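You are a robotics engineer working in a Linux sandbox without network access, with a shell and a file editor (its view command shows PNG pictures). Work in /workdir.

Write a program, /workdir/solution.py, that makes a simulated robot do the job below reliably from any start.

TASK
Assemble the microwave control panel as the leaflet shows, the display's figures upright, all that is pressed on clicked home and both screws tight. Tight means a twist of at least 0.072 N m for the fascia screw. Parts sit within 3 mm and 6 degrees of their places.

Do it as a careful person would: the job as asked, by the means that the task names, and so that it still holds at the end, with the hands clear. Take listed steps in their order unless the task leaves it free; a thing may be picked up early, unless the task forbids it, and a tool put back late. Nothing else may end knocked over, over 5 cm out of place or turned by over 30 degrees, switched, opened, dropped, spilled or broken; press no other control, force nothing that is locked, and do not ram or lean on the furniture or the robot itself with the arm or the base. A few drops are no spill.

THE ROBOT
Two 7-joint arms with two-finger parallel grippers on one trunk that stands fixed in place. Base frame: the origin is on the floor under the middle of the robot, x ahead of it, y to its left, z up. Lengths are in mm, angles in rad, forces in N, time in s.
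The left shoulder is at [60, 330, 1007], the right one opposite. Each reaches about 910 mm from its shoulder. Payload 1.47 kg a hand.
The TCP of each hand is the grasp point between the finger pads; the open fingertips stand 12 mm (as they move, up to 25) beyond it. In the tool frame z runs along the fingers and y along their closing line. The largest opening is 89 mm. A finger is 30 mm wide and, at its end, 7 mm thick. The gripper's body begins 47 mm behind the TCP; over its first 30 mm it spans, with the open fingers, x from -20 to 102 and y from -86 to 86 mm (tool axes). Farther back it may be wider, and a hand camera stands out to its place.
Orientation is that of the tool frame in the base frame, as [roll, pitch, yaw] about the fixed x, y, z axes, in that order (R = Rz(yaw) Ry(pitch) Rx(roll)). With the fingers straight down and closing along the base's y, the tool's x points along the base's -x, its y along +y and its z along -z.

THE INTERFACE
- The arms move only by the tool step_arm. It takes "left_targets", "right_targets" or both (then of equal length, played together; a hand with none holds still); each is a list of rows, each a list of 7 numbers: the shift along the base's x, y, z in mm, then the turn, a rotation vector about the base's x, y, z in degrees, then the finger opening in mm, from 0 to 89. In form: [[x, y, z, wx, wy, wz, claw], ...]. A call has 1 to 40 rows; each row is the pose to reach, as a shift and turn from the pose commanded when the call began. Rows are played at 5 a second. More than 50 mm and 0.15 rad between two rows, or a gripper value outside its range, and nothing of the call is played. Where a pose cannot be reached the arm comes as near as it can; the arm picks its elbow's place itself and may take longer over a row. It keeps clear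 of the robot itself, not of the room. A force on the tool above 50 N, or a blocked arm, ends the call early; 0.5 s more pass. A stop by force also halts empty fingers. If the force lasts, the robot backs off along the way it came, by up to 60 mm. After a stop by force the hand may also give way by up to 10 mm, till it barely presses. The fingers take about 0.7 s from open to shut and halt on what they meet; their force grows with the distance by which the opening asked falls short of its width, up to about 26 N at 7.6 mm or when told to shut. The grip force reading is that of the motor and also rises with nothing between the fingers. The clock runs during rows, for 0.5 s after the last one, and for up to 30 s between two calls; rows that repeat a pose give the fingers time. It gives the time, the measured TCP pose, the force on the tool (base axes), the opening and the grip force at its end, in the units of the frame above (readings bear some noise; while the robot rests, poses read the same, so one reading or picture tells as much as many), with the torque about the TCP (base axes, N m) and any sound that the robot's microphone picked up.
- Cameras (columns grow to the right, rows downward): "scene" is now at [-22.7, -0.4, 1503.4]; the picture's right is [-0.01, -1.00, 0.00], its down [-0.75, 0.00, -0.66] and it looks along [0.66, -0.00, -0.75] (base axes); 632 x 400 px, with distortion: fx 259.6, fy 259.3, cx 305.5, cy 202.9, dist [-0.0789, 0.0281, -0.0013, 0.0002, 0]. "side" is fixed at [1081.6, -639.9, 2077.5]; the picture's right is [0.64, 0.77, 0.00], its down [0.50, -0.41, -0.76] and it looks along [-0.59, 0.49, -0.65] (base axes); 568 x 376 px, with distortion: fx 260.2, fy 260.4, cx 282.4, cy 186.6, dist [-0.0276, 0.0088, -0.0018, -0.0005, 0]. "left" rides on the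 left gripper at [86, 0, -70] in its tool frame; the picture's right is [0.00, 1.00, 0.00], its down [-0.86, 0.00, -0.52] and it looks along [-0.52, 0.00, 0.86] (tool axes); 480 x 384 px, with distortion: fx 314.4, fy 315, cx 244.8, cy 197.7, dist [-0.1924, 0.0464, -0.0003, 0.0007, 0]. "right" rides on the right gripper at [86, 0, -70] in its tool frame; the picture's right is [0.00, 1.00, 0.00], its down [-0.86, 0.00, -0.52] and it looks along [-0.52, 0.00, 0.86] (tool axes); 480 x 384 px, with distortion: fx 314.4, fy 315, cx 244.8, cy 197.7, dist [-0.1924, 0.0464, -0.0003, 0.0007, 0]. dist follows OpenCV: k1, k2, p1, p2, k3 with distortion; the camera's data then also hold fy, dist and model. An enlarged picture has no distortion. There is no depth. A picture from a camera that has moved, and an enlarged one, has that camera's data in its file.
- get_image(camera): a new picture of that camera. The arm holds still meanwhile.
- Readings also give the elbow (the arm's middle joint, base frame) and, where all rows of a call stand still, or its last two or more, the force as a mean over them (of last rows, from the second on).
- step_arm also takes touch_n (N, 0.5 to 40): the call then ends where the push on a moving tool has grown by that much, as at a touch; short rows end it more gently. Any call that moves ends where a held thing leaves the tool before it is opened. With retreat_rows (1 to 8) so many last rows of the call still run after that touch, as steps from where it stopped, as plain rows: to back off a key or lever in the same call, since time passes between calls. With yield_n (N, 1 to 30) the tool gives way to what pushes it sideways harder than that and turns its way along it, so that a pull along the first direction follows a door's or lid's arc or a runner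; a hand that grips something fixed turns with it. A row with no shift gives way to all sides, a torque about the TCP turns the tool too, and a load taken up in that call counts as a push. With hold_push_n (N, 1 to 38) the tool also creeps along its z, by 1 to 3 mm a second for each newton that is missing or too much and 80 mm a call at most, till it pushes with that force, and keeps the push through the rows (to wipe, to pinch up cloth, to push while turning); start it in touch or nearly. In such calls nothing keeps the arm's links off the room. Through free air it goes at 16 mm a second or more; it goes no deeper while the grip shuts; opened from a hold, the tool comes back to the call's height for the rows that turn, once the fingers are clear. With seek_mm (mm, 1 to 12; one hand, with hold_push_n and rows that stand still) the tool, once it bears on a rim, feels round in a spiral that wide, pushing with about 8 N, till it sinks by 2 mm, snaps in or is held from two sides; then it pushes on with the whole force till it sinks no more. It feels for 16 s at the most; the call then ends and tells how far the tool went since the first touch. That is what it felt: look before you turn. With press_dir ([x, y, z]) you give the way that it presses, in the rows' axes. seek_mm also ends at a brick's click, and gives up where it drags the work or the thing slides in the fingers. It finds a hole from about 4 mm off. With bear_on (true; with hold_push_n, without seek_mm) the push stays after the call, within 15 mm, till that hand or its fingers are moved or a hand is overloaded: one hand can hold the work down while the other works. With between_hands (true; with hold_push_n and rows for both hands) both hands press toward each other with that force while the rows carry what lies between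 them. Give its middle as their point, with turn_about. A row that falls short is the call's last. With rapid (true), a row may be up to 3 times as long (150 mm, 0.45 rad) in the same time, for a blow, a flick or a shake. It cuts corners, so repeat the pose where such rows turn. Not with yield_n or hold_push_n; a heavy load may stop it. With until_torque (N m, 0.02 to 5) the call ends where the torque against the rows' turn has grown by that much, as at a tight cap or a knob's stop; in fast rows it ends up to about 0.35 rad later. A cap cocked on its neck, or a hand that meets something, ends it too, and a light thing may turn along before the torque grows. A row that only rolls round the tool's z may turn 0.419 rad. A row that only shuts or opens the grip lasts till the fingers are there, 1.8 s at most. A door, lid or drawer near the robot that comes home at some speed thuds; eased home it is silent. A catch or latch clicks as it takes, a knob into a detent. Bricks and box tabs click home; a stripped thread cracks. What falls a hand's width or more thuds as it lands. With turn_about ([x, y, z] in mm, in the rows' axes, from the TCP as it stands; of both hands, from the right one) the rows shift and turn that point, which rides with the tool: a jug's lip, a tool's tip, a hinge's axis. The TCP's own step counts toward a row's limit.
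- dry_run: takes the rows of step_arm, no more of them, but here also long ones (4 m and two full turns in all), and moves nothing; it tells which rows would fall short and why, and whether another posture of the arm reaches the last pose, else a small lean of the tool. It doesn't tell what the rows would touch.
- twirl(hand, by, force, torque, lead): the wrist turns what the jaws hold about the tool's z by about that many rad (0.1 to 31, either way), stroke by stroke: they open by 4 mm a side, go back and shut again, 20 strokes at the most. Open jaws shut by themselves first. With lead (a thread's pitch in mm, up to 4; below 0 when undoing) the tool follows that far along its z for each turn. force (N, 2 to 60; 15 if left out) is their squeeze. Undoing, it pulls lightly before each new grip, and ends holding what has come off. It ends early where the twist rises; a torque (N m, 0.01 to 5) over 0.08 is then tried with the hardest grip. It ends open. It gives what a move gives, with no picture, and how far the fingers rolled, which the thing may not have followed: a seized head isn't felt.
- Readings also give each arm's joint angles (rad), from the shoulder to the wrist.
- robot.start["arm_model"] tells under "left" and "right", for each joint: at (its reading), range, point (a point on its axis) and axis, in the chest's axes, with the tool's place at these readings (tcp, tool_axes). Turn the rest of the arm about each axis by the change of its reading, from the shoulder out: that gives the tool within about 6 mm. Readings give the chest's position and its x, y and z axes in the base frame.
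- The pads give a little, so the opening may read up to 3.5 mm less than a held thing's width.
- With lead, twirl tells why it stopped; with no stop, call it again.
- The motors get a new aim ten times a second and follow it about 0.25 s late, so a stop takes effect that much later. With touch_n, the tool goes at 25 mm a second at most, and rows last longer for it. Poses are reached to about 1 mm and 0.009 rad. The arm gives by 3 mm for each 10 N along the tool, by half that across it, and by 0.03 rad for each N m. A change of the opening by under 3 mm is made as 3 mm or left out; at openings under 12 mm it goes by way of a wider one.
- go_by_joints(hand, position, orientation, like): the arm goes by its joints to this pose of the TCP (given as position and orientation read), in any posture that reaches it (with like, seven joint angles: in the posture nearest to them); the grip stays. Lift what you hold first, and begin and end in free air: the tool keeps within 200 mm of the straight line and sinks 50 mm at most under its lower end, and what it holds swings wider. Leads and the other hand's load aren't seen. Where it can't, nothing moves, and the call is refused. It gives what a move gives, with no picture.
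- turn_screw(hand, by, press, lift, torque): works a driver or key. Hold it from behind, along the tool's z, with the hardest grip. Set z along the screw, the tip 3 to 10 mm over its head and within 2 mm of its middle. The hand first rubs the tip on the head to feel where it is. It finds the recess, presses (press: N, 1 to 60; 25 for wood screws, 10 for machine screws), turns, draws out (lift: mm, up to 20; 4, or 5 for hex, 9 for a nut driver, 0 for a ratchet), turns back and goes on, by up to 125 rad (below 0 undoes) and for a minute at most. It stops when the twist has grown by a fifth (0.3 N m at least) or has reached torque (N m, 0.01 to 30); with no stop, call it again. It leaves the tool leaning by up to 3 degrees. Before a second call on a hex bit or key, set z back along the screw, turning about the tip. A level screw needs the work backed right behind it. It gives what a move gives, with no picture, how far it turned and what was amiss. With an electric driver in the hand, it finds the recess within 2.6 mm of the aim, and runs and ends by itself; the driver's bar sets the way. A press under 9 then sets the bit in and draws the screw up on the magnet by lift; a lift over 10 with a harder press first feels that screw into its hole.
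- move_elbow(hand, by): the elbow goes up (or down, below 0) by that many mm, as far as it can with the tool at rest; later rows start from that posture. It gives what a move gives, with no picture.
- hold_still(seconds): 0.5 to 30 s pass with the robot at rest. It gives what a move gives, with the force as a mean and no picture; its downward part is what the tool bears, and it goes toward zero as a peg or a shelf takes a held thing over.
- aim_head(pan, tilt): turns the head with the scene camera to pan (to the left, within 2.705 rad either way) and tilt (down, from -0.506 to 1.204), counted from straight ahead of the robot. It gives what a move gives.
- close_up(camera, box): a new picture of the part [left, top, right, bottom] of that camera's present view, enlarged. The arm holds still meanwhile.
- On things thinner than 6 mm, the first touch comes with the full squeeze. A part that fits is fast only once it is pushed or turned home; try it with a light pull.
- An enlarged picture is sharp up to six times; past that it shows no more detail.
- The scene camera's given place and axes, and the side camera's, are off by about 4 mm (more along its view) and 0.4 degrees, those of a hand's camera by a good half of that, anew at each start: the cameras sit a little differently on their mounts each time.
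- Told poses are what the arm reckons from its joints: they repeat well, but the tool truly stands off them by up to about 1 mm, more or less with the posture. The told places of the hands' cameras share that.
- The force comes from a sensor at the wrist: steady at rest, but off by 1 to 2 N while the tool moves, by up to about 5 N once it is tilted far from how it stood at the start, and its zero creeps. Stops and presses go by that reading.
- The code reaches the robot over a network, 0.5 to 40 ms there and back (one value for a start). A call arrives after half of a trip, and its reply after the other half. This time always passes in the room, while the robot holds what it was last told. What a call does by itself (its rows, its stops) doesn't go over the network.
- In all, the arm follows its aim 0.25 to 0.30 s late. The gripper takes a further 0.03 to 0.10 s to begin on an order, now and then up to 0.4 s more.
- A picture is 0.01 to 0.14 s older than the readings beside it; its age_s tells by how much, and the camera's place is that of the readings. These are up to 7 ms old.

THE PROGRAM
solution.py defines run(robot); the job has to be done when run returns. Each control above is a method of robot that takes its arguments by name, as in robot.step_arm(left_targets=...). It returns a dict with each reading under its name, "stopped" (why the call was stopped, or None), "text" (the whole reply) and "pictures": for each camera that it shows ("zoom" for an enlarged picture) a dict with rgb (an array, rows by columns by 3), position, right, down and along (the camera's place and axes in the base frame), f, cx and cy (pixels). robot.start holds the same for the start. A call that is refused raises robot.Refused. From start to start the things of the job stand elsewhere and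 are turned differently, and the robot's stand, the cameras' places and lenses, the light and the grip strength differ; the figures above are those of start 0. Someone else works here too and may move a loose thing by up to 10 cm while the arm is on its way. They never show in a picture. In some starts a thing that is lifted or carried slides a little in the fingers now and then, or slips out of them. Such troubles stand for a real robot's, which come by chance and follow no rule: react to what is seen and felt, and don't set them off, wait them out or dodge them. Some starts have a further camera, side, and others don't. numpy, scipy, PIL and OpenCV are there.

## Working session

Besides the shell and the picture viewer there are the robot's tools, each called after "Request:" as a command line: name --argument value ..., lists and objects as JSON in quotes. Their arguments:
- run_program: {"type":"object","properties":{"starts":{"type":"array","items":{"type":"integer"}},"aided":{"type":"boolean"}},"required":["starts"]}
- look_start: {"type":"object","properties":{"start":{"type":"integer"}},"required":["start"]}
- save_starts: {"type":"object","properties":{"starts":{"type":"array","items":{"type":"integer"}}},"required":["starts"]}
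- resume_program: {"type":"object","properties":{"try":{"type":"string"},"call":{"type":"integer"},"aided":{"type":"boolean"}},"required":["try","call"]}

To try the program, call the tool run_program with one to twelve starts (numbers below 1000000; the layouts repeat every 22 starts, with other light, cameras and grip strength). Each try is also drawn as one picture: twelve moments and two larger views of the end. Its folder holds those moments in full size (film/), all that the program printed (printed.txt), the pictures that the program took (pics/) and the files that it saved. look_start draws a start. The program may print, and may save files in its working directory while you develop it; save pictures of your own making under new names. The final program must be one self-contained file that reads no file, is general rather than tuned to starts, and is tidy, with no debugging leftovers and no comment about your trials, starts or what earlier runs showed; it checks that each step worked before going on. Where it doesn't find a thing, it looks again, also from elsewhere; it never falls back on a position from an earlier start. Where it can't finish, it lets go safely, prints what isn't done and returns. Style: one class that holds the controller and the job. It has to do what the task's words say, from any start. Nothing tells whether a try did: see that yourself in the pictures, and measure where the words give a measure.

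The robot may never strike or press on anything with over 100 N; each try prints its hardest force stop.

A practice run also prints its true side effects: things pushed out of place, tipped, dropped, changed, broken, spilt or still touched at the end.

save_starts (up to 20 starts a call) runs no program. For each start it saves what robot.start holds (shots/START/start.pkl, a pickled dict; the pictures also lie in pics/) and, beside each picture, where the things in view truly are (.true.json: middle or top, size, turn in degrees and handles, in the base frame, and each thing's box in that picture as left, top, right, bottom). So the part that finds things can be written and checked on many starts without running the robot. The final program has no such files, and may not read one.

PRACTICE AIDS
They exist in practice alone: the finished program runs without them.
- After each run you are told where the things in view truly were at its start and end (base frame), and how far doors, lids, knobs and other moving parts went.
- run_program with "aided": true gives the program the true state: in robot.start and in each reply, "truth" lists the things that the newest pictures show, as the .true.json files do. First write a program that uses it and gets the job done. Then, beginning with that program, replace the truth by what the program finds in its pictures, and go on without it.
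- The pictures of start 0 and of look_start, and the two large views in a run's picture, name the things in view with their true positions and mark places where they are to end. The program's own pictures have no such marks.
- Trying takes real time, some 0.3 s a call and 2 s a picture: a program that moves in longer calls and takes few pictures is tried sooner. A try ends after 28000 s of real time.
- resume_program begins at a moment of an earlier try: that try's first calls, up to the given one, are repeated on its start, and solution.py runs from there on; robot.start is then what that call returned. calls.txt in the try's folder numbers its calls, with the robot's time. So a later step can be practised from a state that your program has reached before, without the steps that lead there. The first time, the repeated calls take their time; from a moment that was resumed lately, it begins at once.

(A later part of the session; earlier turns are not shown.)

```bash
cd /workdir; sed -n 420,830p src/main.py
```

```text
                middle = -(offset * ray[:, :2]).sum(1) / flat
                half = middle ** 2 - ((offset ** 2).sum(1) - (length - give) ** 2) / flat
                half = np.sqrt(np.maximum(half, 0))
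                near, far = np.maximum(near, middle - half), np.minimum(far, middle + half)
            result |= (far > np.maximum(near, 0)) & (near < 1)
        return result

    def visible(self, view, shape, pose):
        """The camera in the part's frame, and the edge points that it sees with their directions."""
        camera = inv(pose) @ view.camera
        eye = camera[:3, 3]
        points, along = self.outline(shape, eye)
        pixels = self.project(view, camera, points)
        across = np.cross(along, points - eye)
        keep = (pixels > 8).all(1) & (pixels < np.array(view.image.shape[1::-1]) - 8).all(1)
        keep &= norm(across, axis=1) > 0.25 * norm(points - eye, axis=1)
        keep[keep] = ~self.hidden(shape, points[keep], eye)
        for blocker, place in view.blockers:
            local = inv(place) @ pose
            keep[keep] = ~self.hidden(blocker, carry(local, points[keep]), carry(local, eye), -1)
        return camera, points[keep], along[keep], across[keep] / norm(across[keep], axis=1)[:, None]

    def search(self, shape, pose, views, span, twist):
        """Shifts and turns the pose over a grid till the shape's edges lie best on the pictures'."""
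        step = max(0.75, span / 10)
        steps = np.arange(-round(span / step), round(span / step) + 1) * step
        lie = lie_of(pose)
        offsets = carry(inv(lie), list(product(steps, steps, [0])))
        seen = [(view, *self.visible(view, shape, pose)) for view in views]
        cloud = np.vstack([entry[2] for entry in seen])
        if len(cloud) < 12:
            return pose
        pivot = cloud.mean(0)
        count = int(np.radians(twist) * norm(cloud - pivot, axis=1).max() / (1.5 * step))
        turns = [shift(*pivot) @ spin(*angle * lie[2, :3]) @ shift(*-pivot)
                 for angle in np.arange(-count, count + 1) * twist / max(count, 1)]
        score = np.zeros((len(turns), len(offsets)))
        for view, camera, points, along, _ in seen:
            if not len(points):
                continue
            points, along = points[::1 + len(cloud) // 500], along[::1 + len(cloud) // 500]
            zoom = min(1, 1.7 / step * norm(points.mean(0) - camera[:3, 3]) / view.f)
            image = cv2.resize(view.image, None, fx=zoom, fy=zoom, interpolation=cv2.INTER_AREA)
            slope = (cv2.Sobel(image, -1, 1, 0) + 1j * cv2.Sobel(image, -1, 0, 1)) / 8
            field = (slope ** 2).sum(2) / ((abs(slope) ** 2).sum(2) + 12)
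            field = cv2.GaussianBlur(np.dstack([field.real, field.imag]), (0, 0), 0.8)
            for row, turn in zip(score, turns):
                pixels = self.project(view, camera, carry(turn, points))
                way = (self.project(view, camera, carry(turn, points + along)) - pixels) @ (1, 1j)
                way = (way / abs(way)) ** 2
                pixels = self.project(view, camera, (carry(turn, points) + offsets[:, None]).reshape(-1, 3))
                found = self.sample(field, (pixels.reshape(len(offsets), -1, 2) + 0.5) * zoom - 0.5)
                row -= found[..., 0] @ way.real + found[..., 1] @ way.imag
        turn, offset = np.unravel_index(score.argmax(), score.shape)
        return pose @ shift(*offsets[offset]) @ turns[turn]

    def edges(self, view, shape, pose, window):
        """For each visible edge point: how far off the picture's edge lies, and how clear it is."""
        camera, points, along, across = self.visible(view, shape, pose)
        if not len(points):
            return camera, points, across, np.zeros(0), np.zeros(0)
        pixel = norm(points - camera[:3, 3], axis=1).mean() / view.f
        window = max(window, 2.5 * pixel)
        step = max(0.6 * pixel, 0.08)
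        reach = np.arange(-int(window / step) - 2, int(window / step) + 3) * step
        probes = points[:, None] + reach[:, None] * across[:, None]
        profile = sum(self.sample(view.image, self.project(view, camera, probes + side * along[:, None]))
                      for side in (-0.4, 0, 0.4)) / 3
        slope = norm(profile[:, 2:] - profile[:, :-2], axis=2) / (2 * step) * max(pixel, 0.15)
        before, here, after = slope[:, :-2], slope[:, 1:-1], slope[:, 2:]
        peaks = here * ((here >= before) & (here > after))
        index = np.argmax(np.sqrt(peaks) * np.exp(-0.7 * (reach[2:-2] / window) ** 2), 1)
        before, here, after, peaks = (values[np.arange(len(index)), index] for values in (before, here, after, peaks))
        fraction = np.clip(0.5 * (before - after) / np.minimum(before - 2 * here + after, -1e-6), -1, 1)
        return camera, points, across, reach[2:-2][index] + step * fraction, np.clip((peaks - 1) / 3, 0, 1)

    def fit(self, shape, pose, views, slack=FLAT, lens=None, pivot=np.eye(4)):
        """Refines a pose on the pictures' edges, and the camera's own errors if a lens is given.

        Slack tells how far the pose may stray along and about the pivot's axes. Returns the pose and
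        the share of the edges that were found, in the free direction where that share is least.
        """
        spread = np.r_[slack, LENS_SLACK * (lens is not None), [0.15 * (len(views) > 1)] * 3 * len(views)]
        state = np.concatenate([np.zeros(13)] + [view.jolt for view in views])
        for window in (2.5, 1.6, 1, 0.7, 0.7):
            rows, gaps, clear = [], [], []
            for index, view in enumerate(views):
                jolt = slice(13 + 3 * index, 16 + 3 * index)
                view = SimpleNamespace(**vars(view))
                view.camera = view.camera @ motion(state[6:12]) @ shift(*state[jolt])
                view.f *= 1 + state[12]
                trial = pose @ pivot @ motion(state[:6]) @ inv(pivot)
                camera, points, across, gap, strength = self.edges(view, shape, trial, window)
                local, normal = carry(inv(camera), points), across @ camera[:3, :3]
                points, across = carry(inv(pivot), points), across @ pivot[:3, :3]
                row = np.zeros((len(points), len(state)))
                row[:, :13] = np.c_[across, np.radians(np.cross(points, across)), -normal,
                                    -np.radians(np.cross(local, normal)), (normal * local)[:, :2].sum(1)]
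                row[:, jolt] = -normal
                rows.append(row), gaps.append(gap), clear.append(strength)
            rows, gaps, clear = np.vstack(rows), np.concatenate(gaps), np.concatenate(clear)
            if len(gaps) < 12:
                return pose, 0.0
            gaps, scaled = gaps + rows @ state, rows * spread
            for _ in range(3):
                weight = 6 * clear / (1 + ((gaps - rows @ state) / (0.45 * window)) ** 2) ** 2
                normal = scaled.T * weight
                state = spread * np.linalg.solve(normal @ scaled + np.eye(len(state)), normal @ gaps)
        if lens is not None:
            lens += state[6:13]
        angles = np.arange(8 if slack[1] >= slack[0] else 1) * np.pi / 8
        ways = (rows[:, :2] @ [np.cos(angles), np.sin(angles)]) ** 2
        found = clear * (abs(gaps - rows @ state) < 0.45)
        return pose @ pivot @ motion(state[:6]) @ inv(pivot), float((found @ ways / (ways.sum(0) + 1)).min())

    def match(self, shape, pose, views, span=8, twist=0, slack=FLAT):
        return self.fit(shape, self.search(shape, pose, views, span, twist), views, slack, pivot=inv(lie_of(pose)))

    def chart(self, view, height):
        """Names the colour of each cell of a map of the table, seen at this height above it."""
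        pixels = self.project(view, view.camera, np.dstack([MAP, np.full(MAP.shape[:2], TABLE + height)]))
        seen = self.sample(np.ones(view.image.shape[:2], np.float32), pixels) > 0.99
        tone = np.log(self.sample(view.image, pixels) + 4) @ TONE
        tone -= np.median(tone[seen & (abs(MAP - (690, 20)) < (190, 460)).all(2)], 0)
        bare = (seen & (norm(tone, axis=2) < 0.1)).astype(np.float32)[..., None]
        blurred = cv2.blur(np.dstack([tone * bare, bare]), (41, 41))
        tone -= blurred[..., :3] / (blurred[..., 3:] + 0.02)
        samples = np.array([entry[1:] for entry in PALETTE]) * (0.3, 1, 1)
        nearest = (2 * tone @ samples.T - (samples ** 2).sum(1)).argmax(2)
        return np.where(seen, np.array([entry[0] for entry in PALETTE])[nearest], "")

    def candidates(self, view, shape, colours, count):
        """Poses where a patch of the part's size and colours lies on the table, likeliest first."""
        _, _, length, width, _, height = shape[0]
        names = self.chart(view, 0.75 * height)
        inside, ground = np.isin(names, colours).astype(np.float32), (names == "table").astype(np.float32)
        size = int(length / 2 + 12)
        cells = 2.0 * np.stack(np.mgrid[-size:size + 1, -size:size + 1], -1)
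        yaws = np.arange(-180, 0, min(10, 450 / length)) if width else [-90]
        scores = []
        for yaw in yaws:
            local = cells @ spin(z=yaw)[:2, :2]
            outside = (abs(local) - (length, width)).max(2) if width else norm(local, axis=2) - length
            core, rim = outside < -1, (outside > 2 + 0.15 * height) & (outside < 7 + 0.15 * height)
            scores.append(cv2.filter2D(inside, -1, core / core.sum())
                          * cv2.filter2D(0.5 * (1 - inside + ground), -1, rim / rim.sum()))
        peaks, poses = np.max(scores, 0), []
        while len(poses) < count and peaks.max() > 0.3:
            cell = np.unravel_index(peaks.argmax(), peaks.shape)
            yaw = yaws[np.argmax([score[cell] for score in scores])]
            poses.append(shift(*MAP[cell], TABLE) @ spin(z=yaw))
            peaks[norm(MAP - MAP[cell], axis=2) < length + 10] = 0
        return poses

    def silhouette(self, view, shape, poses):
        """The one of the poses that, once shifted over the table, best covers a grey patch, and how well."""
        tone = np.log(cv2.GaussianBlur(view.image, (0, 0), 1.5) + 4) @ TONE
        _, red, blue = np.moveaxis(tone - np.percentile(tone, 70, (0, 1)), 2, 0)
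        grey, fits = np.float32(np.clip(-10 * red - 0.4, 0, 1) * (blue > -0.45)), []
        for pose in poses:
            mask, camera = np.zeros_like(grey), inv(pose) @ view.camera
            for block in shape:
                pixels = self.project(view, camera, self.outline([block], camera[:3, 3])[0])
                cv2.fillConvexPoly(mask, cv2.convexHull(np.int32(pixels)), 1)
            if not 0 < mask.sum() == mask[1:-1, 1:-1].sum():
                return pose, 0
            left, top, width, height = cv2.boundingRect(cv2.dilate(np.uint8(mask), np.ones((31, 31))))
            misfit, _, corner, _ = cv2.minMaxLoc(
                cv2.matchTemplate(grey, mask[top:top + height, left:left + width], cv2.TM_SQDIFF))
            pixel = self.project(view, view.camera, pose[:3, 3]) + corner - (left, top)
            ray, drop = view.camera[:3, :3] @ np.r_[pixel - view.centre, view.f], (pose - view.camera)[:3, 3]
            fits.append((shift(*ray * drop[2] / ray[2] - drop) @ pose, max(0, 1 - misfit / mask.sum())))
        return best(fits)

    def legibility(self, view, pose):
        """How well the display's face shows its figures upright, if it lies in this pose."""
        text = cv2.putText(np.zeros((120, 400), np.uint8), "12:00", (10, 100), cv2.FONT_HERSHEY_SIMPLEX, 4, 255, 12)
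        left, top, width, height = cv2.boundingRect(text)
        text = cv2.resize(text[top:top + height, left:left + width], (76, 22), interpolation=cv2.INTER_AREA)
        v, u = np.mgrid[11:-11.1:-0.5, -26:26.1:0.5]
        cells = carry(pose, np.dstack([u, v, np.full(u.shape, SHAPES["display"][0][5])]))
        face = self.sample(view.image, self.project(view, view.camera, cells))[..., 1:].mean(2)
        face, text = (ink - cv2.GaussianBlur(ink, (0, 0), 4) for ink in (face, np.float32(np.pad(text, 3))))
        return cv2.matchTemplate(face, text, cv2.TM_CCOEFF_NORMED).max()

    # Finding

    def find(self, part):
        """Looks for a part from one lookout after another, and maps the free room around it."""
        inspect = self.inspect_long if part.shape[0][2] > 100 else self.inspect_small
        inspect, count = (self.inspect_screw, 8) if part.name == "screw" else (inspect, 3)
        for hand, x, y in sorted(LOOKOUTS[:3], key=lambda spot: abs(spot[2] - 300 * part.side)) + LOOKOUTS[3:]:
            self.travel(hand, self.facing(hand, np.array([x, y, TABLE]), 480, LOOKING_DOWN))
            if hand not in self.held:
                self.grip(hand, 89)
            overview = self.look(hand)
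            guesses = self.candidates(overview, part.shape, part.colours, 2 * count)
            guesses = [guess for guess in guesses if part is self.panel or not self.covers(self.panel, guess)]
            for guess in part.hints + guesses[:count]:
                pose, quality = inspect(hand, part, shift(z=part.stands) @ guess)
                if quality > FOUND:
                    part.pose, part.room = pose, self.room(overview, part.shape, self.middle(part, pose))
                    return part
        raise RuntimeError(f"the {part.name} is nowhere to be seen")

    def inspect_long(self, hand, part, guess):
        """The pose of a long part near a guess, from three close pictures, and how well it fits."""
        _, _, length, _, _, height = part.shape[0]
        views = [self.look(hand, carry(guess, (u * length, 0, height)), 62) for u in (-0.8, 0, 0.8)]
        slack = (20, 20, 4, 0, 0, 20)
        pose, _ = best(self.match(part.shape, guess @ turn, views, 22, 3, slack) for turn in EITHER_WAY)
        pose, quality = best(self.fit(part.shape, pose @ turn, views, slack) for turn in EITHER_WAY)
        return shift(z=guess[2, 3] - pose[2, 3]) @ pose, quality

    def inspect_small(self, hand, part, guess):
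        """The pose of a small part near a guess, and how well it fits. One that has fallen may lie any way."""
        _, _, length, width, _, height = part.shape[0]
        part.view = self.look(hand, carry(guess, (0, 0, height / 2)), 25 + 0.9 * length)

        def lying(lie):
            rest = shift(z=self.halves(part, lie)[2]) @ lie @ shift(z=-height / 2)
            twist = 14 if length > 20 else 45 * bool(width or lie is not UPRIGHT)
            return best(self.match(part.shape, guess @ spin(z=turn) @ rest, [part.view], 11, twist, ON_TABLE)
                        for turn in ((0,) if length > 20 else (0, 90)))

        pose, quality = standing = lying(UPRIGHT)
        if part.name == "display" and quality > FOUND:
            standing = best((pose @ turn, self.legibility(part.view, pose @ turn)) for turn in EITHER_WAY)
            if standing[1] > FOUND:
                return standing
        if not part.socket or not self.may_have_fallen(part.name):
            return standing
        flipped = pose @ shift(z=height) @ ON_TOP
        if self.fit([(0, 0, *part.socket, 0, 0)], flipped, [part.view], (0.5, 0.5, 0, 0, 0, 0))[1] > 0.5:
            standing = flipped, quality
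        return best([standing, lying(ON_SIDE), lying(ON_END)])

    def inspect_screw(self, hand, screw, guess):
        """The pose of a fallen screw near a guess, on its block or on the table, and how well it fits."""
        view = self.look(hand, guess[:3, 3], 45)
        lies = [UPRIGHT, shift(z=17.2) @ ON_TOP] + [spin(z=turn) @ FALLEN_SCREW for turn in range(0, 360, 5)]
        for level in (screw.block.shape[0][5], 0):
            place = shift(*guess[:2, 3], TABLE + level)
            pose, quality = self.silhouette(view, SHAPES["screw's core"], [place @ lie for lie in lies])
            if self.covers(screw.block, self.middle(screw, pose)):
                break
        u, v, _ = carry(inv(screw.block.pose), pose[:3, 3])
        in_hole = lie_of(pose) is not ON_RIM and np.hypot(abs(u) - BLOCK_HOLES[1], v) < 7
        return pose, 0 if in_hole or self.covers(self.panel, pose) else quality ** 2

    def may_have_fallen(self, name):
        return name in self.fallen or self.failures > 1

    @staticmethod
    def halves(part, lie):
        """Half the length, width and height of a part that lies this way."""
        _, _, length, width, _, height = part.shape[0]
        return abs(lie[:3, :3]) @ (length, width or length, height / 2)

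    @staticmethod
    def middle(part, pose):
        """The level frame in the middle of a part, however it lies."""
        return pose @ shift(z=part.shape[0][5] / 2) @ inv(lie_of(pose))

    def find_screw(self):
        """Finds the block, and a screw that has fallen or else one that stands in it."""
        block, screw = self.find(new_part("block")), new_part("screw")
        if self.may_have_fallen("screw"):
            screw.block, screw.hints = block, [block.pose]
            with suppress(RuntimeError):
                return self.find(screw)
        block.view.blockers.append((block.shape, block.pose))
        places = {u: block.pose @ shift(u, 0, screw.stands) for u in BLOCK_HOLES}
        u = max(places, key=lambda u: self.match(screw.shape, places[u], [block.view], 1, 0, (1, 1, 0, 0, 0, 0))[1])
        screw.pose, screw.room, screw.support = places[u], block.room, placed(block.shape, -u, 0, -screw.stands)
        return screw

    @staticmethod
    def covers(part, pose):
        return (abs(carry(inv(part.pose), pose[:3, 3])[:2]) < part.shape[0][2:4]).all()

    def room(self, view, shape, pose):
        """How far each cell of the map is from anything but bare table and this part."""
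        _, _, length, width, _, height = shape[0]
        local = (MAP - pose[:2, 3]) @ pose[:2, :2]
        outside = (abs(local) - (length, width)).max(2) if width else norm(local, axis=2) - length
        free = (self.chart(view, 12) == "table") | (outside < 3 + 0.3 * height)
        return 2 * cv2.distanceTransform(cv2.medianBlur(free.astype(np.uint8), 3), cv2.DIST_L2, 5)

    def locate(self, hand, shape, pose, hover, spots, radius):
        """Measures a thing around some spots on it, from two sides, on the way to the hovering pose."""
        self.swing(hand, hover @ spin(z=np.copysign(70, self.twist(hand, hover))))
        views = [self.look(hand, focus, radius) for focus in carry(pose, spots)]
        if self.glide(hand, hover):
            raise RuntimeError("the hand did not get to its place")
        views += [self.look(hand, focus, radius) for focus in carry(pose, spots)]
        twist = 3 * bool(shape[0][3])
        pose, quality = best(self.match(shape, shift(z=height) @ pose, views, 8, twist) for height in (0, -2.5, 2.5))
        if quality < 0.4 or self.fit(shape, pose, views[len(spots):], NUDGE)[1] < 0.25:
            raise RuntimeError("it is not where it was seen")
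        return pose

    def calibrate(self, hand):
        """Learns how the hand's camera sits by looking at the housing's end from many sides."""
        side, views = SIDE[hand], []
        focus = carry(self.panel.pose, (-145 * side, 0, 25))
        for yaw, lean, distance in ((-90, (0, 0), 125), (0, (0, -25), 135), (0, (25 * side, 0), 135),
                                    (90, (0, 0), 125), (70, (0, 0), 230), (-70, (0, 0), 230)):
            self.travel(hand, shift(*focus) @ spin(*lean) @ spin(z=yaw) @ spin(x=180) @ shift(z=-distance))
            views.append(self.look(hand, focus, 46))
        pose = self.search(self.panel.shape, self.panel.pose, views, 10, 3)
        for view in views:
            view.jolt = (pose - self.search(self.panel.shape, pose, [view], 7, 0))[:3, 3] @ view.camera[:3, :3]
        lens = self.lens[hand].copy()
        pose, quality = self.fit(self.panel.shape, pose, views, FLAT, lens)
        if quality < 0.62:
            raise RuntimeError(f"the {hand} camera's pictures of the housing do not agree")
        self.lens[hand], self.panel.pose = lens, pose

    # Planning a grip

    @staticmethod
    def fingertips(opening):
        """How far the fingertips stand beyond the grasp point."""
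        return np.interp(opening, (0, 12, 20, 30, 45, 60, 75, 89), (24.2, 24.8, 25, 24.8, 23.3, 21.2, 17.5, 12))

    def finger_points(self, span, play):
        """Points on the lower fingers, in the tool's frame, opened by this much on each side."""
        return np.array([(x * min(1, 0.87 + back / 45), end * (span / 2 + y * (play + (7 if back < 10 else 14))),
                          self.fingertips(span) - back)
                         for x in np.linspace(-15, 15, 9) for y in (0, 0.25, 0.5, 0.75, 1) for end in ENDS
                         for back in (0, 5, 10, 15, 21, 28, 36)])

    @staticmethod
    def clearance(shape, points):
        """The least distance from the points to the shape's blocks."""
        least = 50.0
        for u, v, length, width, low, high in shape:
            flat = points[:, :2] - (u, v)
            flat = abs(flat) - (length, width) if width else norm(flat, axis=1)[:, None] - length
            gaps = np.c_[flat, np.maximum(low - points[:, 2], points[:, 2] - high)]
            least = min(least, (norm(np.maximum(gaps, 0), axis=1) + np.minimum(gaps.max(1), 0)).min())
        return least

    def crowding(self, part, tool, span):
        """A cost for how near the open fingers come to the things around a part."""
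        cells = (carry(tool, self.finger_points(span, 5))[:, :2] - MAP[0, 0]) / 2
        return 40 * np.clip(1 - self.sample(part.room, cells[None, :, ::-1]) / 6, 0, 1).mean()

    def grips(self, part):
        """All ways to hold a part, as (cost, tool's pose in the part's frame, width), cheapest first."""
        u, v, length, width, low, high = part.handle
        ways = []
        for turn, tilt, offset in product(range(0, 360, 90 if width else 15), range(0, 46, 4), (0, 4, 8)):
            span = 2 * (width if width and turn % 180 else length)
            height = part.floor + 13 * np.sin(np.radians(tilt))
            if height - offset * np.tan(np.radians(tilt)) < 0.6 * (high - low) - 2.2:
                tip = shift(u, v, low) @ spin(z=turn) @ shift(0, offset, height) @ spin(x=tilt)
                ways.append((0.15 * (tilt + offset), tip @ FINGERS_DOWN @ shift(z=-self.fingertips(span)), span))
        return sorted(ways, key=lambda way: way[0])

    def plan(self, part, goal):
        """The best hand and grip for taking the part to the goal, or None."""
        chosen, least = None, np.inf
        rest = [block for block in part.shape if block != part.handle] if part.name == "board" else []
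        for (cost, grip, span), hand in product(self.grips(part), SIDE):
            if cost >= least:
                break
            if not self.reachable(hand, goal @ grip):
                continue
            fingers = carry(grip, self.finger_points(span, 3))
            gap = min(self.clearance(rest, fingers),
                      self.clearance(self.panel.shape, carry(inv(self.panel.pose) @ goal, fingers)))
            cost += max(0, 2.5 - gap) ** 2 + abs(self.twist(hand, goal @ grip)) / 60
            if gap < 0 or cost >= least:
                continue
            for turn in range(0, 360, part.symmetry):
                tool = part.pose @ spin(z=turn) @ grip
                if self.reachable(hand, tool):
                    total = cost + self.crowding(part, tool, span) + abs(self.twist(hand, tool)) / 60
                    if total < least:
                        chosen, least = SimpleNamespace(hand=hand, grip=grip, span=span, turn=spin(z=turn)), total
        return chosen

    def plan_press(self, shape, seat):
        """The best hand, and its pose in the panel's frame, for pressing on the part that was added last."""
        top, others, ways = shift(*seat) @ shift(z=shape[-1][5]), self.panel.shape[:-len(shape)], []
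        for hand, turn, tilt in product(SIDE, range(0, 360, 30), range(0, 46, 5)):
            pose = top @ spin(z=turn) @ spin(x=tilt) @ FINGERS_DOWN @ shift(13 * bool(tilt), 0, -self.fingertips(0))
            tool = self.panel.pose @ pose
            if self.reachable(hand, tool):
                gap = self.clearance(others, carry(pose, self.finger_points(0, 0)))
                detour = norm(change(self.aim[hand], tool)[:3]) / 1000 + abs(self.twist(hand, tool)) / 60
                ways.append((0.15 * tilt + max(0, 6 - gap) ** 2 + detour, hand, pose))
        if not ways:
            raise RuntimeError("no hand reaches the part")
        return min(ways, key=lambda way: way[0])[1:]

    # Handling a part with one hand

    def pick(self, part, plan):
        hand = plan.hand
        self.park(OTHER[hand])
        self.grip(hand, plan.span + 10)
        hover, height = shift(z=45) @ part.pose @ plan.turn @ plan.grip, part.pose[2, 3]
        part.pose = self.locate(hand, part.shape + part.support, part.pose, hover, [(0, 0, 12)],
                                22 + 0.7 * part.shape[0][2]) @ plan.turn
        goal = shift(z=max(0, height - 0.5 - part.pose[2, 3])) @ part.pose @ plan.grip
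        above = shift(z=40) @ goal
        if part.name == "screw" and lie_of(part.pose) is not UPRIGHT:
            self.lower(hand, goal, 6)
```

```bash
cd /workdir; sed -n 830,1230p src/main.py
```

```text
            self.lower(hand, goal, 6)
        elif self.play({hand: self.way(self.aim[hand], above, 10) + self.way(above, goal, 5)}, touch_n=4):
            raise RuntimeError(f"the fingers met something over the {part.name}")
        if abs(self.grip(hand, 0) - plan.span) > 2.5:
            self.grip(hand, plan.span + 10)
            raise RuntimeError(f"the fingers did not get the {part.name}")
        part.in_hand, part.span = inv(self.pose(hand)) @ part.pose, plan.span
        part.in_hand[1, 3] = inv(plan.grip)[1, 3]
        self.held[hand] = part
        self.measure_held(hand, carried=False)
        self.rise(hand, 45)

    def measure_held(self, hand, carried):
        """Measures how the part sits in the fingers: shutting shifts it along their pads, and while
        it is carried it may slide down."""
        part = self.held[hand]
        _, _, size, _, _, height = part.shape[0]
        view = self.look(hand, carry(self.pose(hand) @ part.in_hand, (0, 0, height / 2)), 14 + 0.8 * size)
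        view.blockers.pop()
        pads = inv(part.in_hand) @ shift(z=18)
        pivot = shift(*pads[:3, 3]) @ spin(z=np.degrees(np.arctan2(-pads[0, 1], pads[1, 1])))
        slack = (0.4, 0.3, 3, 0.3, 2, 0.5) if carried else (2, 0.3, 0.5, 0.3, 2, 0.5)
        guesses = [view.tool @ part.in_hand @ shift(z=-slide) for slide in range(0, 9 if carried else 1, 2)]
        pose, quality = best(self.fit(part.shape, guess, [view], slack, pivot=pivot) for guess in guesses)
        if quality < 0.3:
            raise RuntimeError(f"the {part.name} does not sit right in the fingers")
        part.in_hand = inv(view.tool) @ pose

    def release(self, hand):
        self.grip(hand, self.held.pop(hand).span + 6)
        self.rise(hand, 36)

    def lower(self, hand, goal, start=14):
        """Lets the hand down onto the goal till it bears, which it must not do above the start height."""
        over, near = shift(z=self.aim[hand][2, 3] - goal[2, 3]) @ goal, shift(z=start) @ goal
        if self.play({hand: self.way(self.aim[hand], over, 10) + self.way(over, near, 5)}, touch_n=4):
            raise RuntimeError(f"the {hand} hand met something on its way down")
        self.glide(hand, shift(z=-5) @ goal, 1.5, touch_n=3)

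    def set_down(self, hand, place):
        goal = place @ inv(self.held[hand].in_hand)
        self.travel(hand, goal)
        self.glide(hand, shift(z=45) @ goal, 15)
        self.lower(hand, goal)
        self.release(hand)

    @staticmethod
    def free_place(part, y):
        """A pose on the near side of the table with room around it."""
        cost = norm((MAP - (540, y)) * (3, 0.5), axis=2) - 10 * np.minimum(part.room, 32 + min(30, part.shape[0][2]))
        return shift(*MAP[np.unravel_index(cost.argmin(), cost.shape)], TABLE) @ spin(z=-90)

    def tip(self, part):
        """Takes a fallen part from above and sets it down with the hand leaning far over, onto its next side."""
        half_span, _, half_height = self.halves(part, lie_of(part.pose))
        foot, ways = self.middle(part, part.pose) @ shift(z=-half_height), []

        def leaning(tilt):
            tip = shift(0, 4, 2 + 13 * np.sin(np.radians(tilt))) @ spin(x=tilt)
            return tip @ FINGERS_DOWN @ shift(z=-self.fingertips(2 * half_span))

        for hand, turn, tilt in product(SIDE, EITHER_WAY, (0, 8, 16)):
            tool = foot @ turn @ leaning(tilt)
            if self.reachable(hand, tool):
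                ways.append((5 * tilt + abs(self.twist(hand, tool)), hand, inv(part.pose) @ tool))
        if not ways:
            raise RuntimeError(f"no hand reaches the fallen {part.name}")
        _, hand, grip = min(ways, key=lambda way: way[0])
        self.pick(part, SimpleNamespace(hand=hand, grip=grip, span=2 * half_span, turn=UPRIGHT))
        self.set_down(hand, self.free_place(part, 150 * SIDE[hand]) @ leaning(70) @ part.in_hand)

    def retrieve(self, screw, hand):
        """Takes a lying screw by its head with the hand nearly level, which needs it at the table's near edge and
        pointing away. If it is not, lays it there, turned as far toward that as the wrist allows."""
        span, place = 2 * screw.shape[0][2], self.free_place(screw, 150 * SIDE[hand])
        fingers, ways = FINGERS_DOWN @ shift(z=-self.fingertips(span)), []
        level = shift(0, 11, 10.8) @ fingers

        def askew(pose):
            return abs(SIDE[hand] * self.twist(hand, pose @ level) - 32)

        if (abs(screw.pose - place @ FALLEN_SCREW)[:2, 3] < (25, 120)).all() and askew(screw.pose) < 22:
            return self.pick(screw, SimpleNamespace(hand=hand, grip=level, span=span, turn=UPRIGHT))
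        goals = [place @ spin(z=yaw) @ FALLEN_SCREW for yaw in range(0, 360, 15)]
        leans = ((0, 0), (10, 0), (-10, 0), (0, 10), (0, -10))
        for helper, lean, turn, offset in product(SIDE, leans, EITHER_WAY, (0, -8, 8)):
            grip = inv(FALLEN_SCREW) @ shift(y=offset) @ spin(*lean) @ turn @ fingers
            if self.reachable(helper, screw.pose @ grip):
                cost = abs(offset) / 8 + 5 * norm(lean) + self.crowding(screw, screw.pose @ grip, span)
                ways += [(cost + askew(goal), helper, grip, goal)
                         for goal in goals if self.reachable(helper, goal @ grip)]
        if not ways:
            raise RuntimeError("no hand reaches the fallen screw")
        _, helper, grip, goal = min(ways, key=lambda way: way[0])
        self.pick(screw, SimpleNamespace(hand=helper, grip=grip, span=span, turn=UPRIGHT))
        self.set_down(helper, goal)

    def fetch(self, name, seat):
        """Picks a part up so that it can be fitted, after standing it up or bringing it nearer if need be."""
        for _ in range(6):
            part = self.find_screw() if name == "screw" else self.find(new_part(name))
            if lie_of(part.pose) is ON_RIM:
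                self.retrieve(part, "left" if seat[0] < 0 else "right")
            elif lie_of(part.pose) is not UPRIGHT:
                self.tip(part)
            elif plan := self.plan(part, self.panel.pose @ shift(*seat)):
                self.pick(part, plan)
            elif not part.stands and (plan := self.plan(part, self.free_place(part, 0))):
                self.pick(part, plan)
                self.set_down(plan.hand, self.free_place(part, 0))
            else:
                break
            if self.held:
                return
        raise RuntimeError(f"no hand can bring the {name} to its seat")

    def sight(self, hand, hover, *spots):
        """Measures the panel around some spots on it, on the way to a pose in the panel's frame."""
        self.panel.pose = self.locate(hand, self.panel.shape, self.panel.pose, self.panel.pose @ hover, spots, 50)

    def confirm(self, hand, seat):
        """Makes sure that the panel has not been moved since it was measured."""
        view = self.look(hand, carry(self.panel.pose, seat), 100)
        if self.fit(self.panel.shape, self.panel.pose, [view], NUDGE)[1] < 0.25:
            raise RuntimeError("the panel is no longer under the hand")

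    # Handling the fascia between both hands

    def approach_end(self, hand, fascia):
        """Measures an end of the fascia and of its seat, and brings the shut hand down beside the former."""
        side, seat = SIDE[hand], shift(*FASCIA_SEAT)
        for roll, lean in sorted(product(range(8, 47, 2), (20, 28, 36)), key=lambda pair: pair[0] + 2 * pair[1]):
            grip = (shift(-179 * side, 0, 13) @ spin(x=roll) @ spin(y=-lean * side) @ FINGERS_DOWN
                    @ shift(0, -7 * side, -self.fingertips(0)))
            if all(self.stretch(hand, shift(z=height) @ pose @ grip) < REACH - 12
                   for pose in (fascia.pose, self.panel.pose @ seat) for height in (0, 65)):
                break
        else:
            raise RuntimeError("the fascia is out of reach")
        spot = (-140 * side, 0, 25)
        self.grip(hand, 0)
        self.sight(hand, shift(z=55) @ seat @ grip, spot)
        rest = self.locate(hand, fascia.shape, fascia.pose, shift(z=50) @ fascia.pose @ grip, [spot], 50)
        if self.glide(hand, rest @ grip, 5, touch_n=4):
            raise RuntimeError("a hand met something beside the fascia")
        return SimpleNamespace(grip=grip, spot=spot, rest=rest, seat=self.panel.pose @ seat, free=self.force(hand))

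    def haul(self, ends, place, height, step=15):
        """Moves the fascia to a height over its "rest" or its "seat", each hand by its own reckoning."""
        spans = {hand: (self.aim[hand] @ inv(end.grip), shift(z=height) @ getattr(end, place))
                 for hand, end in ends.items()}
        count = max(len(self.way(*span, step)) for span in spans.values())
        if self.play({hand: [pose @ ends[hand].grip for pose in self.way(*span, step, count)]
                      for hand, span in spans.items()}):
            raise RuntimeError("the hands stopped with the fascia")

    def squeeze(self, ends):
        """The force with which the hands press on the fascia's ends."""
        return np.mean([-SIDE[hand] * (self.force(hand) - end.free) @ (self.aim[hand] @ inv(end.grip))[:3, 0]
                        for hand, end in ends.items()])

    def close_in(self, ends, distance):
        paths = {}
        for hand, end in ends.items():
            grip = shift(distance * SIDE[hand]) @ end.grip
            paths[hand], end.grip = self.way(self.aim[hand], self.aim[hand] @ inv(end.grip) @ grip, 50, 3), grip
        self.play(paths)

    def sink(self, ends, place, start):
        """Lets the fascia down from a height till it bears. Returns the height of its higher end."""
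        self.haul(ends, place, start, 6)
        free, level = sum(self.force(hand)[2] for hand in ends), {hand: self.pose(hand)[2, 3] for hand in ends}
        for height in range(start - 4, -10, -4):
            self.haul(ends, place, height)
            if sum(self.force(hand)[2] for hand in ends) - free > 10:
                break
        return start + max(self.pose(hand)[2, 3] - level[hand] for hand in ends)

    def align_fascia(self, ends, fascia):
        """Measures both ends of the carried fascia, and of the housing under them."""
        for hand, end in ends.items():
            pose = self.aim[hand] @ inv(end.grip)
            view = self.look(hand, carry(pose, end.spot), 62)
            pose, quality = self.match(fascia.shape, pose, [view], 6, 1, (3, 3, 0.4, 0.5, 0.2, 0.5))
            if quality < 0.4:
                raise RuntimeError("the fascia does not sit right between the hands")
            end.grip = inv(pose) @ self.aim[hand]
            view.blockers.append((fascia.shape, pose))
            under = end.seat @ inv(shift(*FASCIA_SEAT))
            under, quality = self.match(self.panel.shape, under, [view], 4, 0, (2, 2, 0, 0, 0, 0.1))
            if quality < 0.25:
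                raise RuntimeError("the housing is not where it was seen")
            end.seat = under @ shift(*FASCIA_SEAT)

    # The steps

    def add(self, name, seat):
        self.filled.add(seat)
        self.panel.shape = self.panel.shape + placed(KINDS[name]["shape"], *seat)
        if name in ("board", "fascia"):
            self.panel.colours += KINDS[name]["colours"]

    def remove(self, name, seat):
        """Notes that the part that was added last has fallen off again."""
        self.filled.remove(seat)
        self.panel.shape = self.panel.shape[:-len(KINDS[name]["shape"])]
        self.fallen.add(name)

    def survey(self):
        self.find(self.panel)
        for hand in ("right", "left"):
            self.calibrate(hand)

    def insert(self, seat):
        """Sets a part into its seat or onto its peg, feeling for it if it does not go in at once."""
        name = self.names[seat]
        if not self.held:
            self.fetch(name, seat)
        (hand, part), = self.held.items()
        if name == "board":
            self.sight(hand, shift(z=125) @ inv(part.in_hand), *SCREW_SEATS.values())
        else:
            self.sight(hand, shift(*seat[:2], max(64, seat[2] + 25)) @ inv(part.in_hand), seat)
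        self.measure_held(hand, carried=True)
        goal, self.clicked = self.panel.pose @ shift(*seat) @ inv(part.in_hand), False
        self.lower(hand, goal)
        if name != "board":
            self.confirm(hand, seat)
        stuck = False
        for _ in range(4):
            if stuck:
                self.play({hand: [self.aim[hand]] * 2}, hold_push_n=5, seek_mm=3, press_dir=DOWN)
            before = self.pose(hand)[2, 3]
            self.push(hand, part.push)
            after, aside = self.pose(hand)[2, 3], norm(change(goal, self.pose(hand))[:2])
            if self.clicked or aside < 8 and -6 < after - goal[2, 3] < part.within:
                break
            stuck = before - after < 2
        else:
            raise RuntimeError(f"the {name} does not go into its seat")
        self.release(hand)
        self.add(name, seat)

    def click_on(self, seat):
        """Sets a part on and, unless it clicks at once, presses it home with shut fingers."""
        if seat not in self.filled:
            self.insert(seat)
        if self.clicked:
            return
        name = self.names[seat]
        hand, pose = self.plan_press(KINDS[name]["shape"], seat)
        self.park(OTHER[hand])
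        self.grip(hand, 0)
        self.sight(hand, shift(z=35) @ pose, seat)
        self.lower(hand, self.panel.pose @ pose, 7)
        if change(self.panel.pose @ pose, self.pose(hand))[2] < -3.7:
            self.confirm(hand, seat)
            self.remove(name, seat)
            raise RuntimeError(f"the {name} is not on its seat")
        self.press(hand)
        self.rise(hand, 20)
        if not self.clicked:
            raise RuntimeError(f"the {name} did not click")

    def fit_fascia(self):
        """Takes the fascia by its ends between both shut hands and lowers it over the housing."""
        fascia = self.find(new_part("fascia"))
        self.park("right")
        ends = {hand: self.approach_end(hand, fascia) for hand in SIDE}
        closed = 0
        while self.squeeze(ends) < 14 and closed < 36:
            self.close_in(ends, 3)
            closed += 3
        for hand, end in ends.items():
            end.grip = inv(end.rest) @ self.aim[hand]
        try:
            if self.squeeze(ends) < 14:
                raise RuntimeError("the hands did not get the fascia")
            self.haul(ends, "rest", 68)
            for _ in range(TRIES):
                self.haul(ends, "seat", 54)
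                self.align_fascia(ends, fascia)
                if abs(self.sink(ends, "seat", 32)) < 3:
                    return self.add("fascia", FASCIA_SEAT)
            raise RuntimeError("the fascia does not go over the housing")
        except RuntimeError:
            self.haul(ends, "seat", 56)
            self.haul(ends, "rest", 68)
            self.sink(ends, "rest", 8)
            raise
        finally:
            self.close_in(ends, -closed)
            for hand in ends:
                self.rise(hand, 50)

    def tighten(self, hand):
        """Runs a screw down between the fingers, then turns it tight under the pressed fingertips."""
        spot = (SCREW_SEATS[hand][0], 0, FASCIA_TOP)
        face = shift(*spot) @ FINGERS_DOWN @ shift(z=-self.fingertips(16))
        self.park(OTHER[hand])
        self.grip(hand, 16)
        self.sight(hand, shift(z=40) @ face, spot)
        self.lower(hand, self.panel.pose @ face, 6)
        centre = self.aim[hand] @ spin(z=self.twist(hand, self.aim[hand]))
        for _ in range(2 * SCREW_TURNS):
            self.roll(hand, centre, -90)
            got = abs(self.grip(hand, 0) - 2 * SHAPES["screw"][0][2]) < 2.5
            self.roll(hand, centre, 90)
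            self.grip(hand, 16)
            if not got:
                raise RuntimeError("the fingers did not get the screw's head")
        self.roll(hand, centre, -60)
        self.rise(hand, 12)
        self.grip(hand, 0)
        self.glide(hand, shift(z=-14) @ self.aim[hand], 1.5, touch_n=3)
        resisted = []
        for torque in (TIGHT, TIGHT) + (1.5 * TIGHT,) * 3:
            path = [self.aim[hand] @ spin(z=max(0, angle)) for angle in range(-7, 31)]
            resisted.append(self.play({hand: path}, hold_push_n=37, press_dir=self.downward(hand), until_torque=torque))
        self.rise(hand, 30)
        if not any(resisted):
            raise RuntimeError("the screw does not get tight")

    def read_legend(self):
        """Learns which button belongs where from the coloured bars on the fascia."""
        spot = (STEMS[2], 11.1, FASCIA_TOP)
        self.park("left")
        self.grip("right", 89)
        focus = carry(self.panel.pose, spot)
        self.swing("right", self.facing("right", focus, 260, LOOKING_DOWN))
        view = self.look("right", focus, 62)
        pose, quality = self.match(self.panel.shape, self.panel.pose, [view])
        if quality < 0.4:
            raise RuntimeError("the panel is not where it was seen")
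        bars = carry(pose, [[(u + along, *spot[1:]) for along in range(-5, 6)] for u in STEMS])
        tones = np.log(self.sample(view.image, self.project(view, view.camera, bars)).mean(1) + 4) @ TONE
        hues = np.array([next(entry[2:] for entry in PALETTE if entry[0] == colour) for colour in BUTTONS])
        for seat, index in zip(BUTTON_SEATS, linear_sum_assignment(tones[:, 1:] @ hues.T, maximize=True)[1]):
            self.names[seat] = BUTTONS[index] + " button"

    def steps(self):
        """The leaflet's steps in their order, as (what, action, its arguments)."""
        yield "find the housing", self.survey
        yield "lay the board in", self.insert, BOARD_SEAT
        for seat, name in BOARD_PARTS.items():
            yield f"click a {name} on", self.click_on, seat
        yield "fit the fascia", self.fit_fascia
        for side, seat in SCREW_SEATS.items():
            yield f"set the {side} screw in", self.insert, seat
        for side in SCREW_SEATS:
            yield f"tighten the {side} screw", self.tighten, side
        yield "read the buttons' colours", self.read_legend
        for number, seat in enumerate(BUTTON_SEATS, 1):
            yield f"click button {number} on", self.click_on, seat
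        for number, seat in enumerate(KNOB_SEATS, 1):
            yield f"click knob {number} on", self.click_on, seat

    def lift_hands(self):
        """Takes the hands up, and notes whether a part has slipped out of them."""
        for hand in SIDE:
            self.glide(hand, self.overhead(hand, self.aim[hand]), 15)
            if hand in self.held and self.state[hand + "_opening"] < 2:
                self.fallen.add(self.held.pop(hand).name)

    def put_back(self):
        for hand, part in list(self.held.items()):
            self.set_down(hand, part.pose)

    def attempt(self, what, action, *arguments):
        """Tries a step several times, with the panel found anew. Returns whether it worked."""
        self.failures = 0
        while self.failures < TRIES:
            try:
                if self.failures:
                    self.lift_hands()
                    if self.failures % 2 == 0:
                        self.put_back()
                    self.find(self.panel)
                action(*arguments)
                return True
            except self.troubles as error:
                self.failures += 1
                print(f"Try {self.failures} to {what} failed: {error}.")
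        return False

    def run(self):
        steps = list(self.steps())
        while steps and self.attempt(*steps[0]):
            steps.pop(0)
        for action in (self.lift_hands, self.put_back, lambda: self.park("left"), lambda: self.park("right")):
            try:
                action()
            except self.troubles as error:
                print(f"While leaving: {error}.")
        print("Not done: " + ", ".join(step[0] for step in steps) + "." if steps else "The panel is assembled.")


def run(robot):
    PanelAssembler(robot).run()
```

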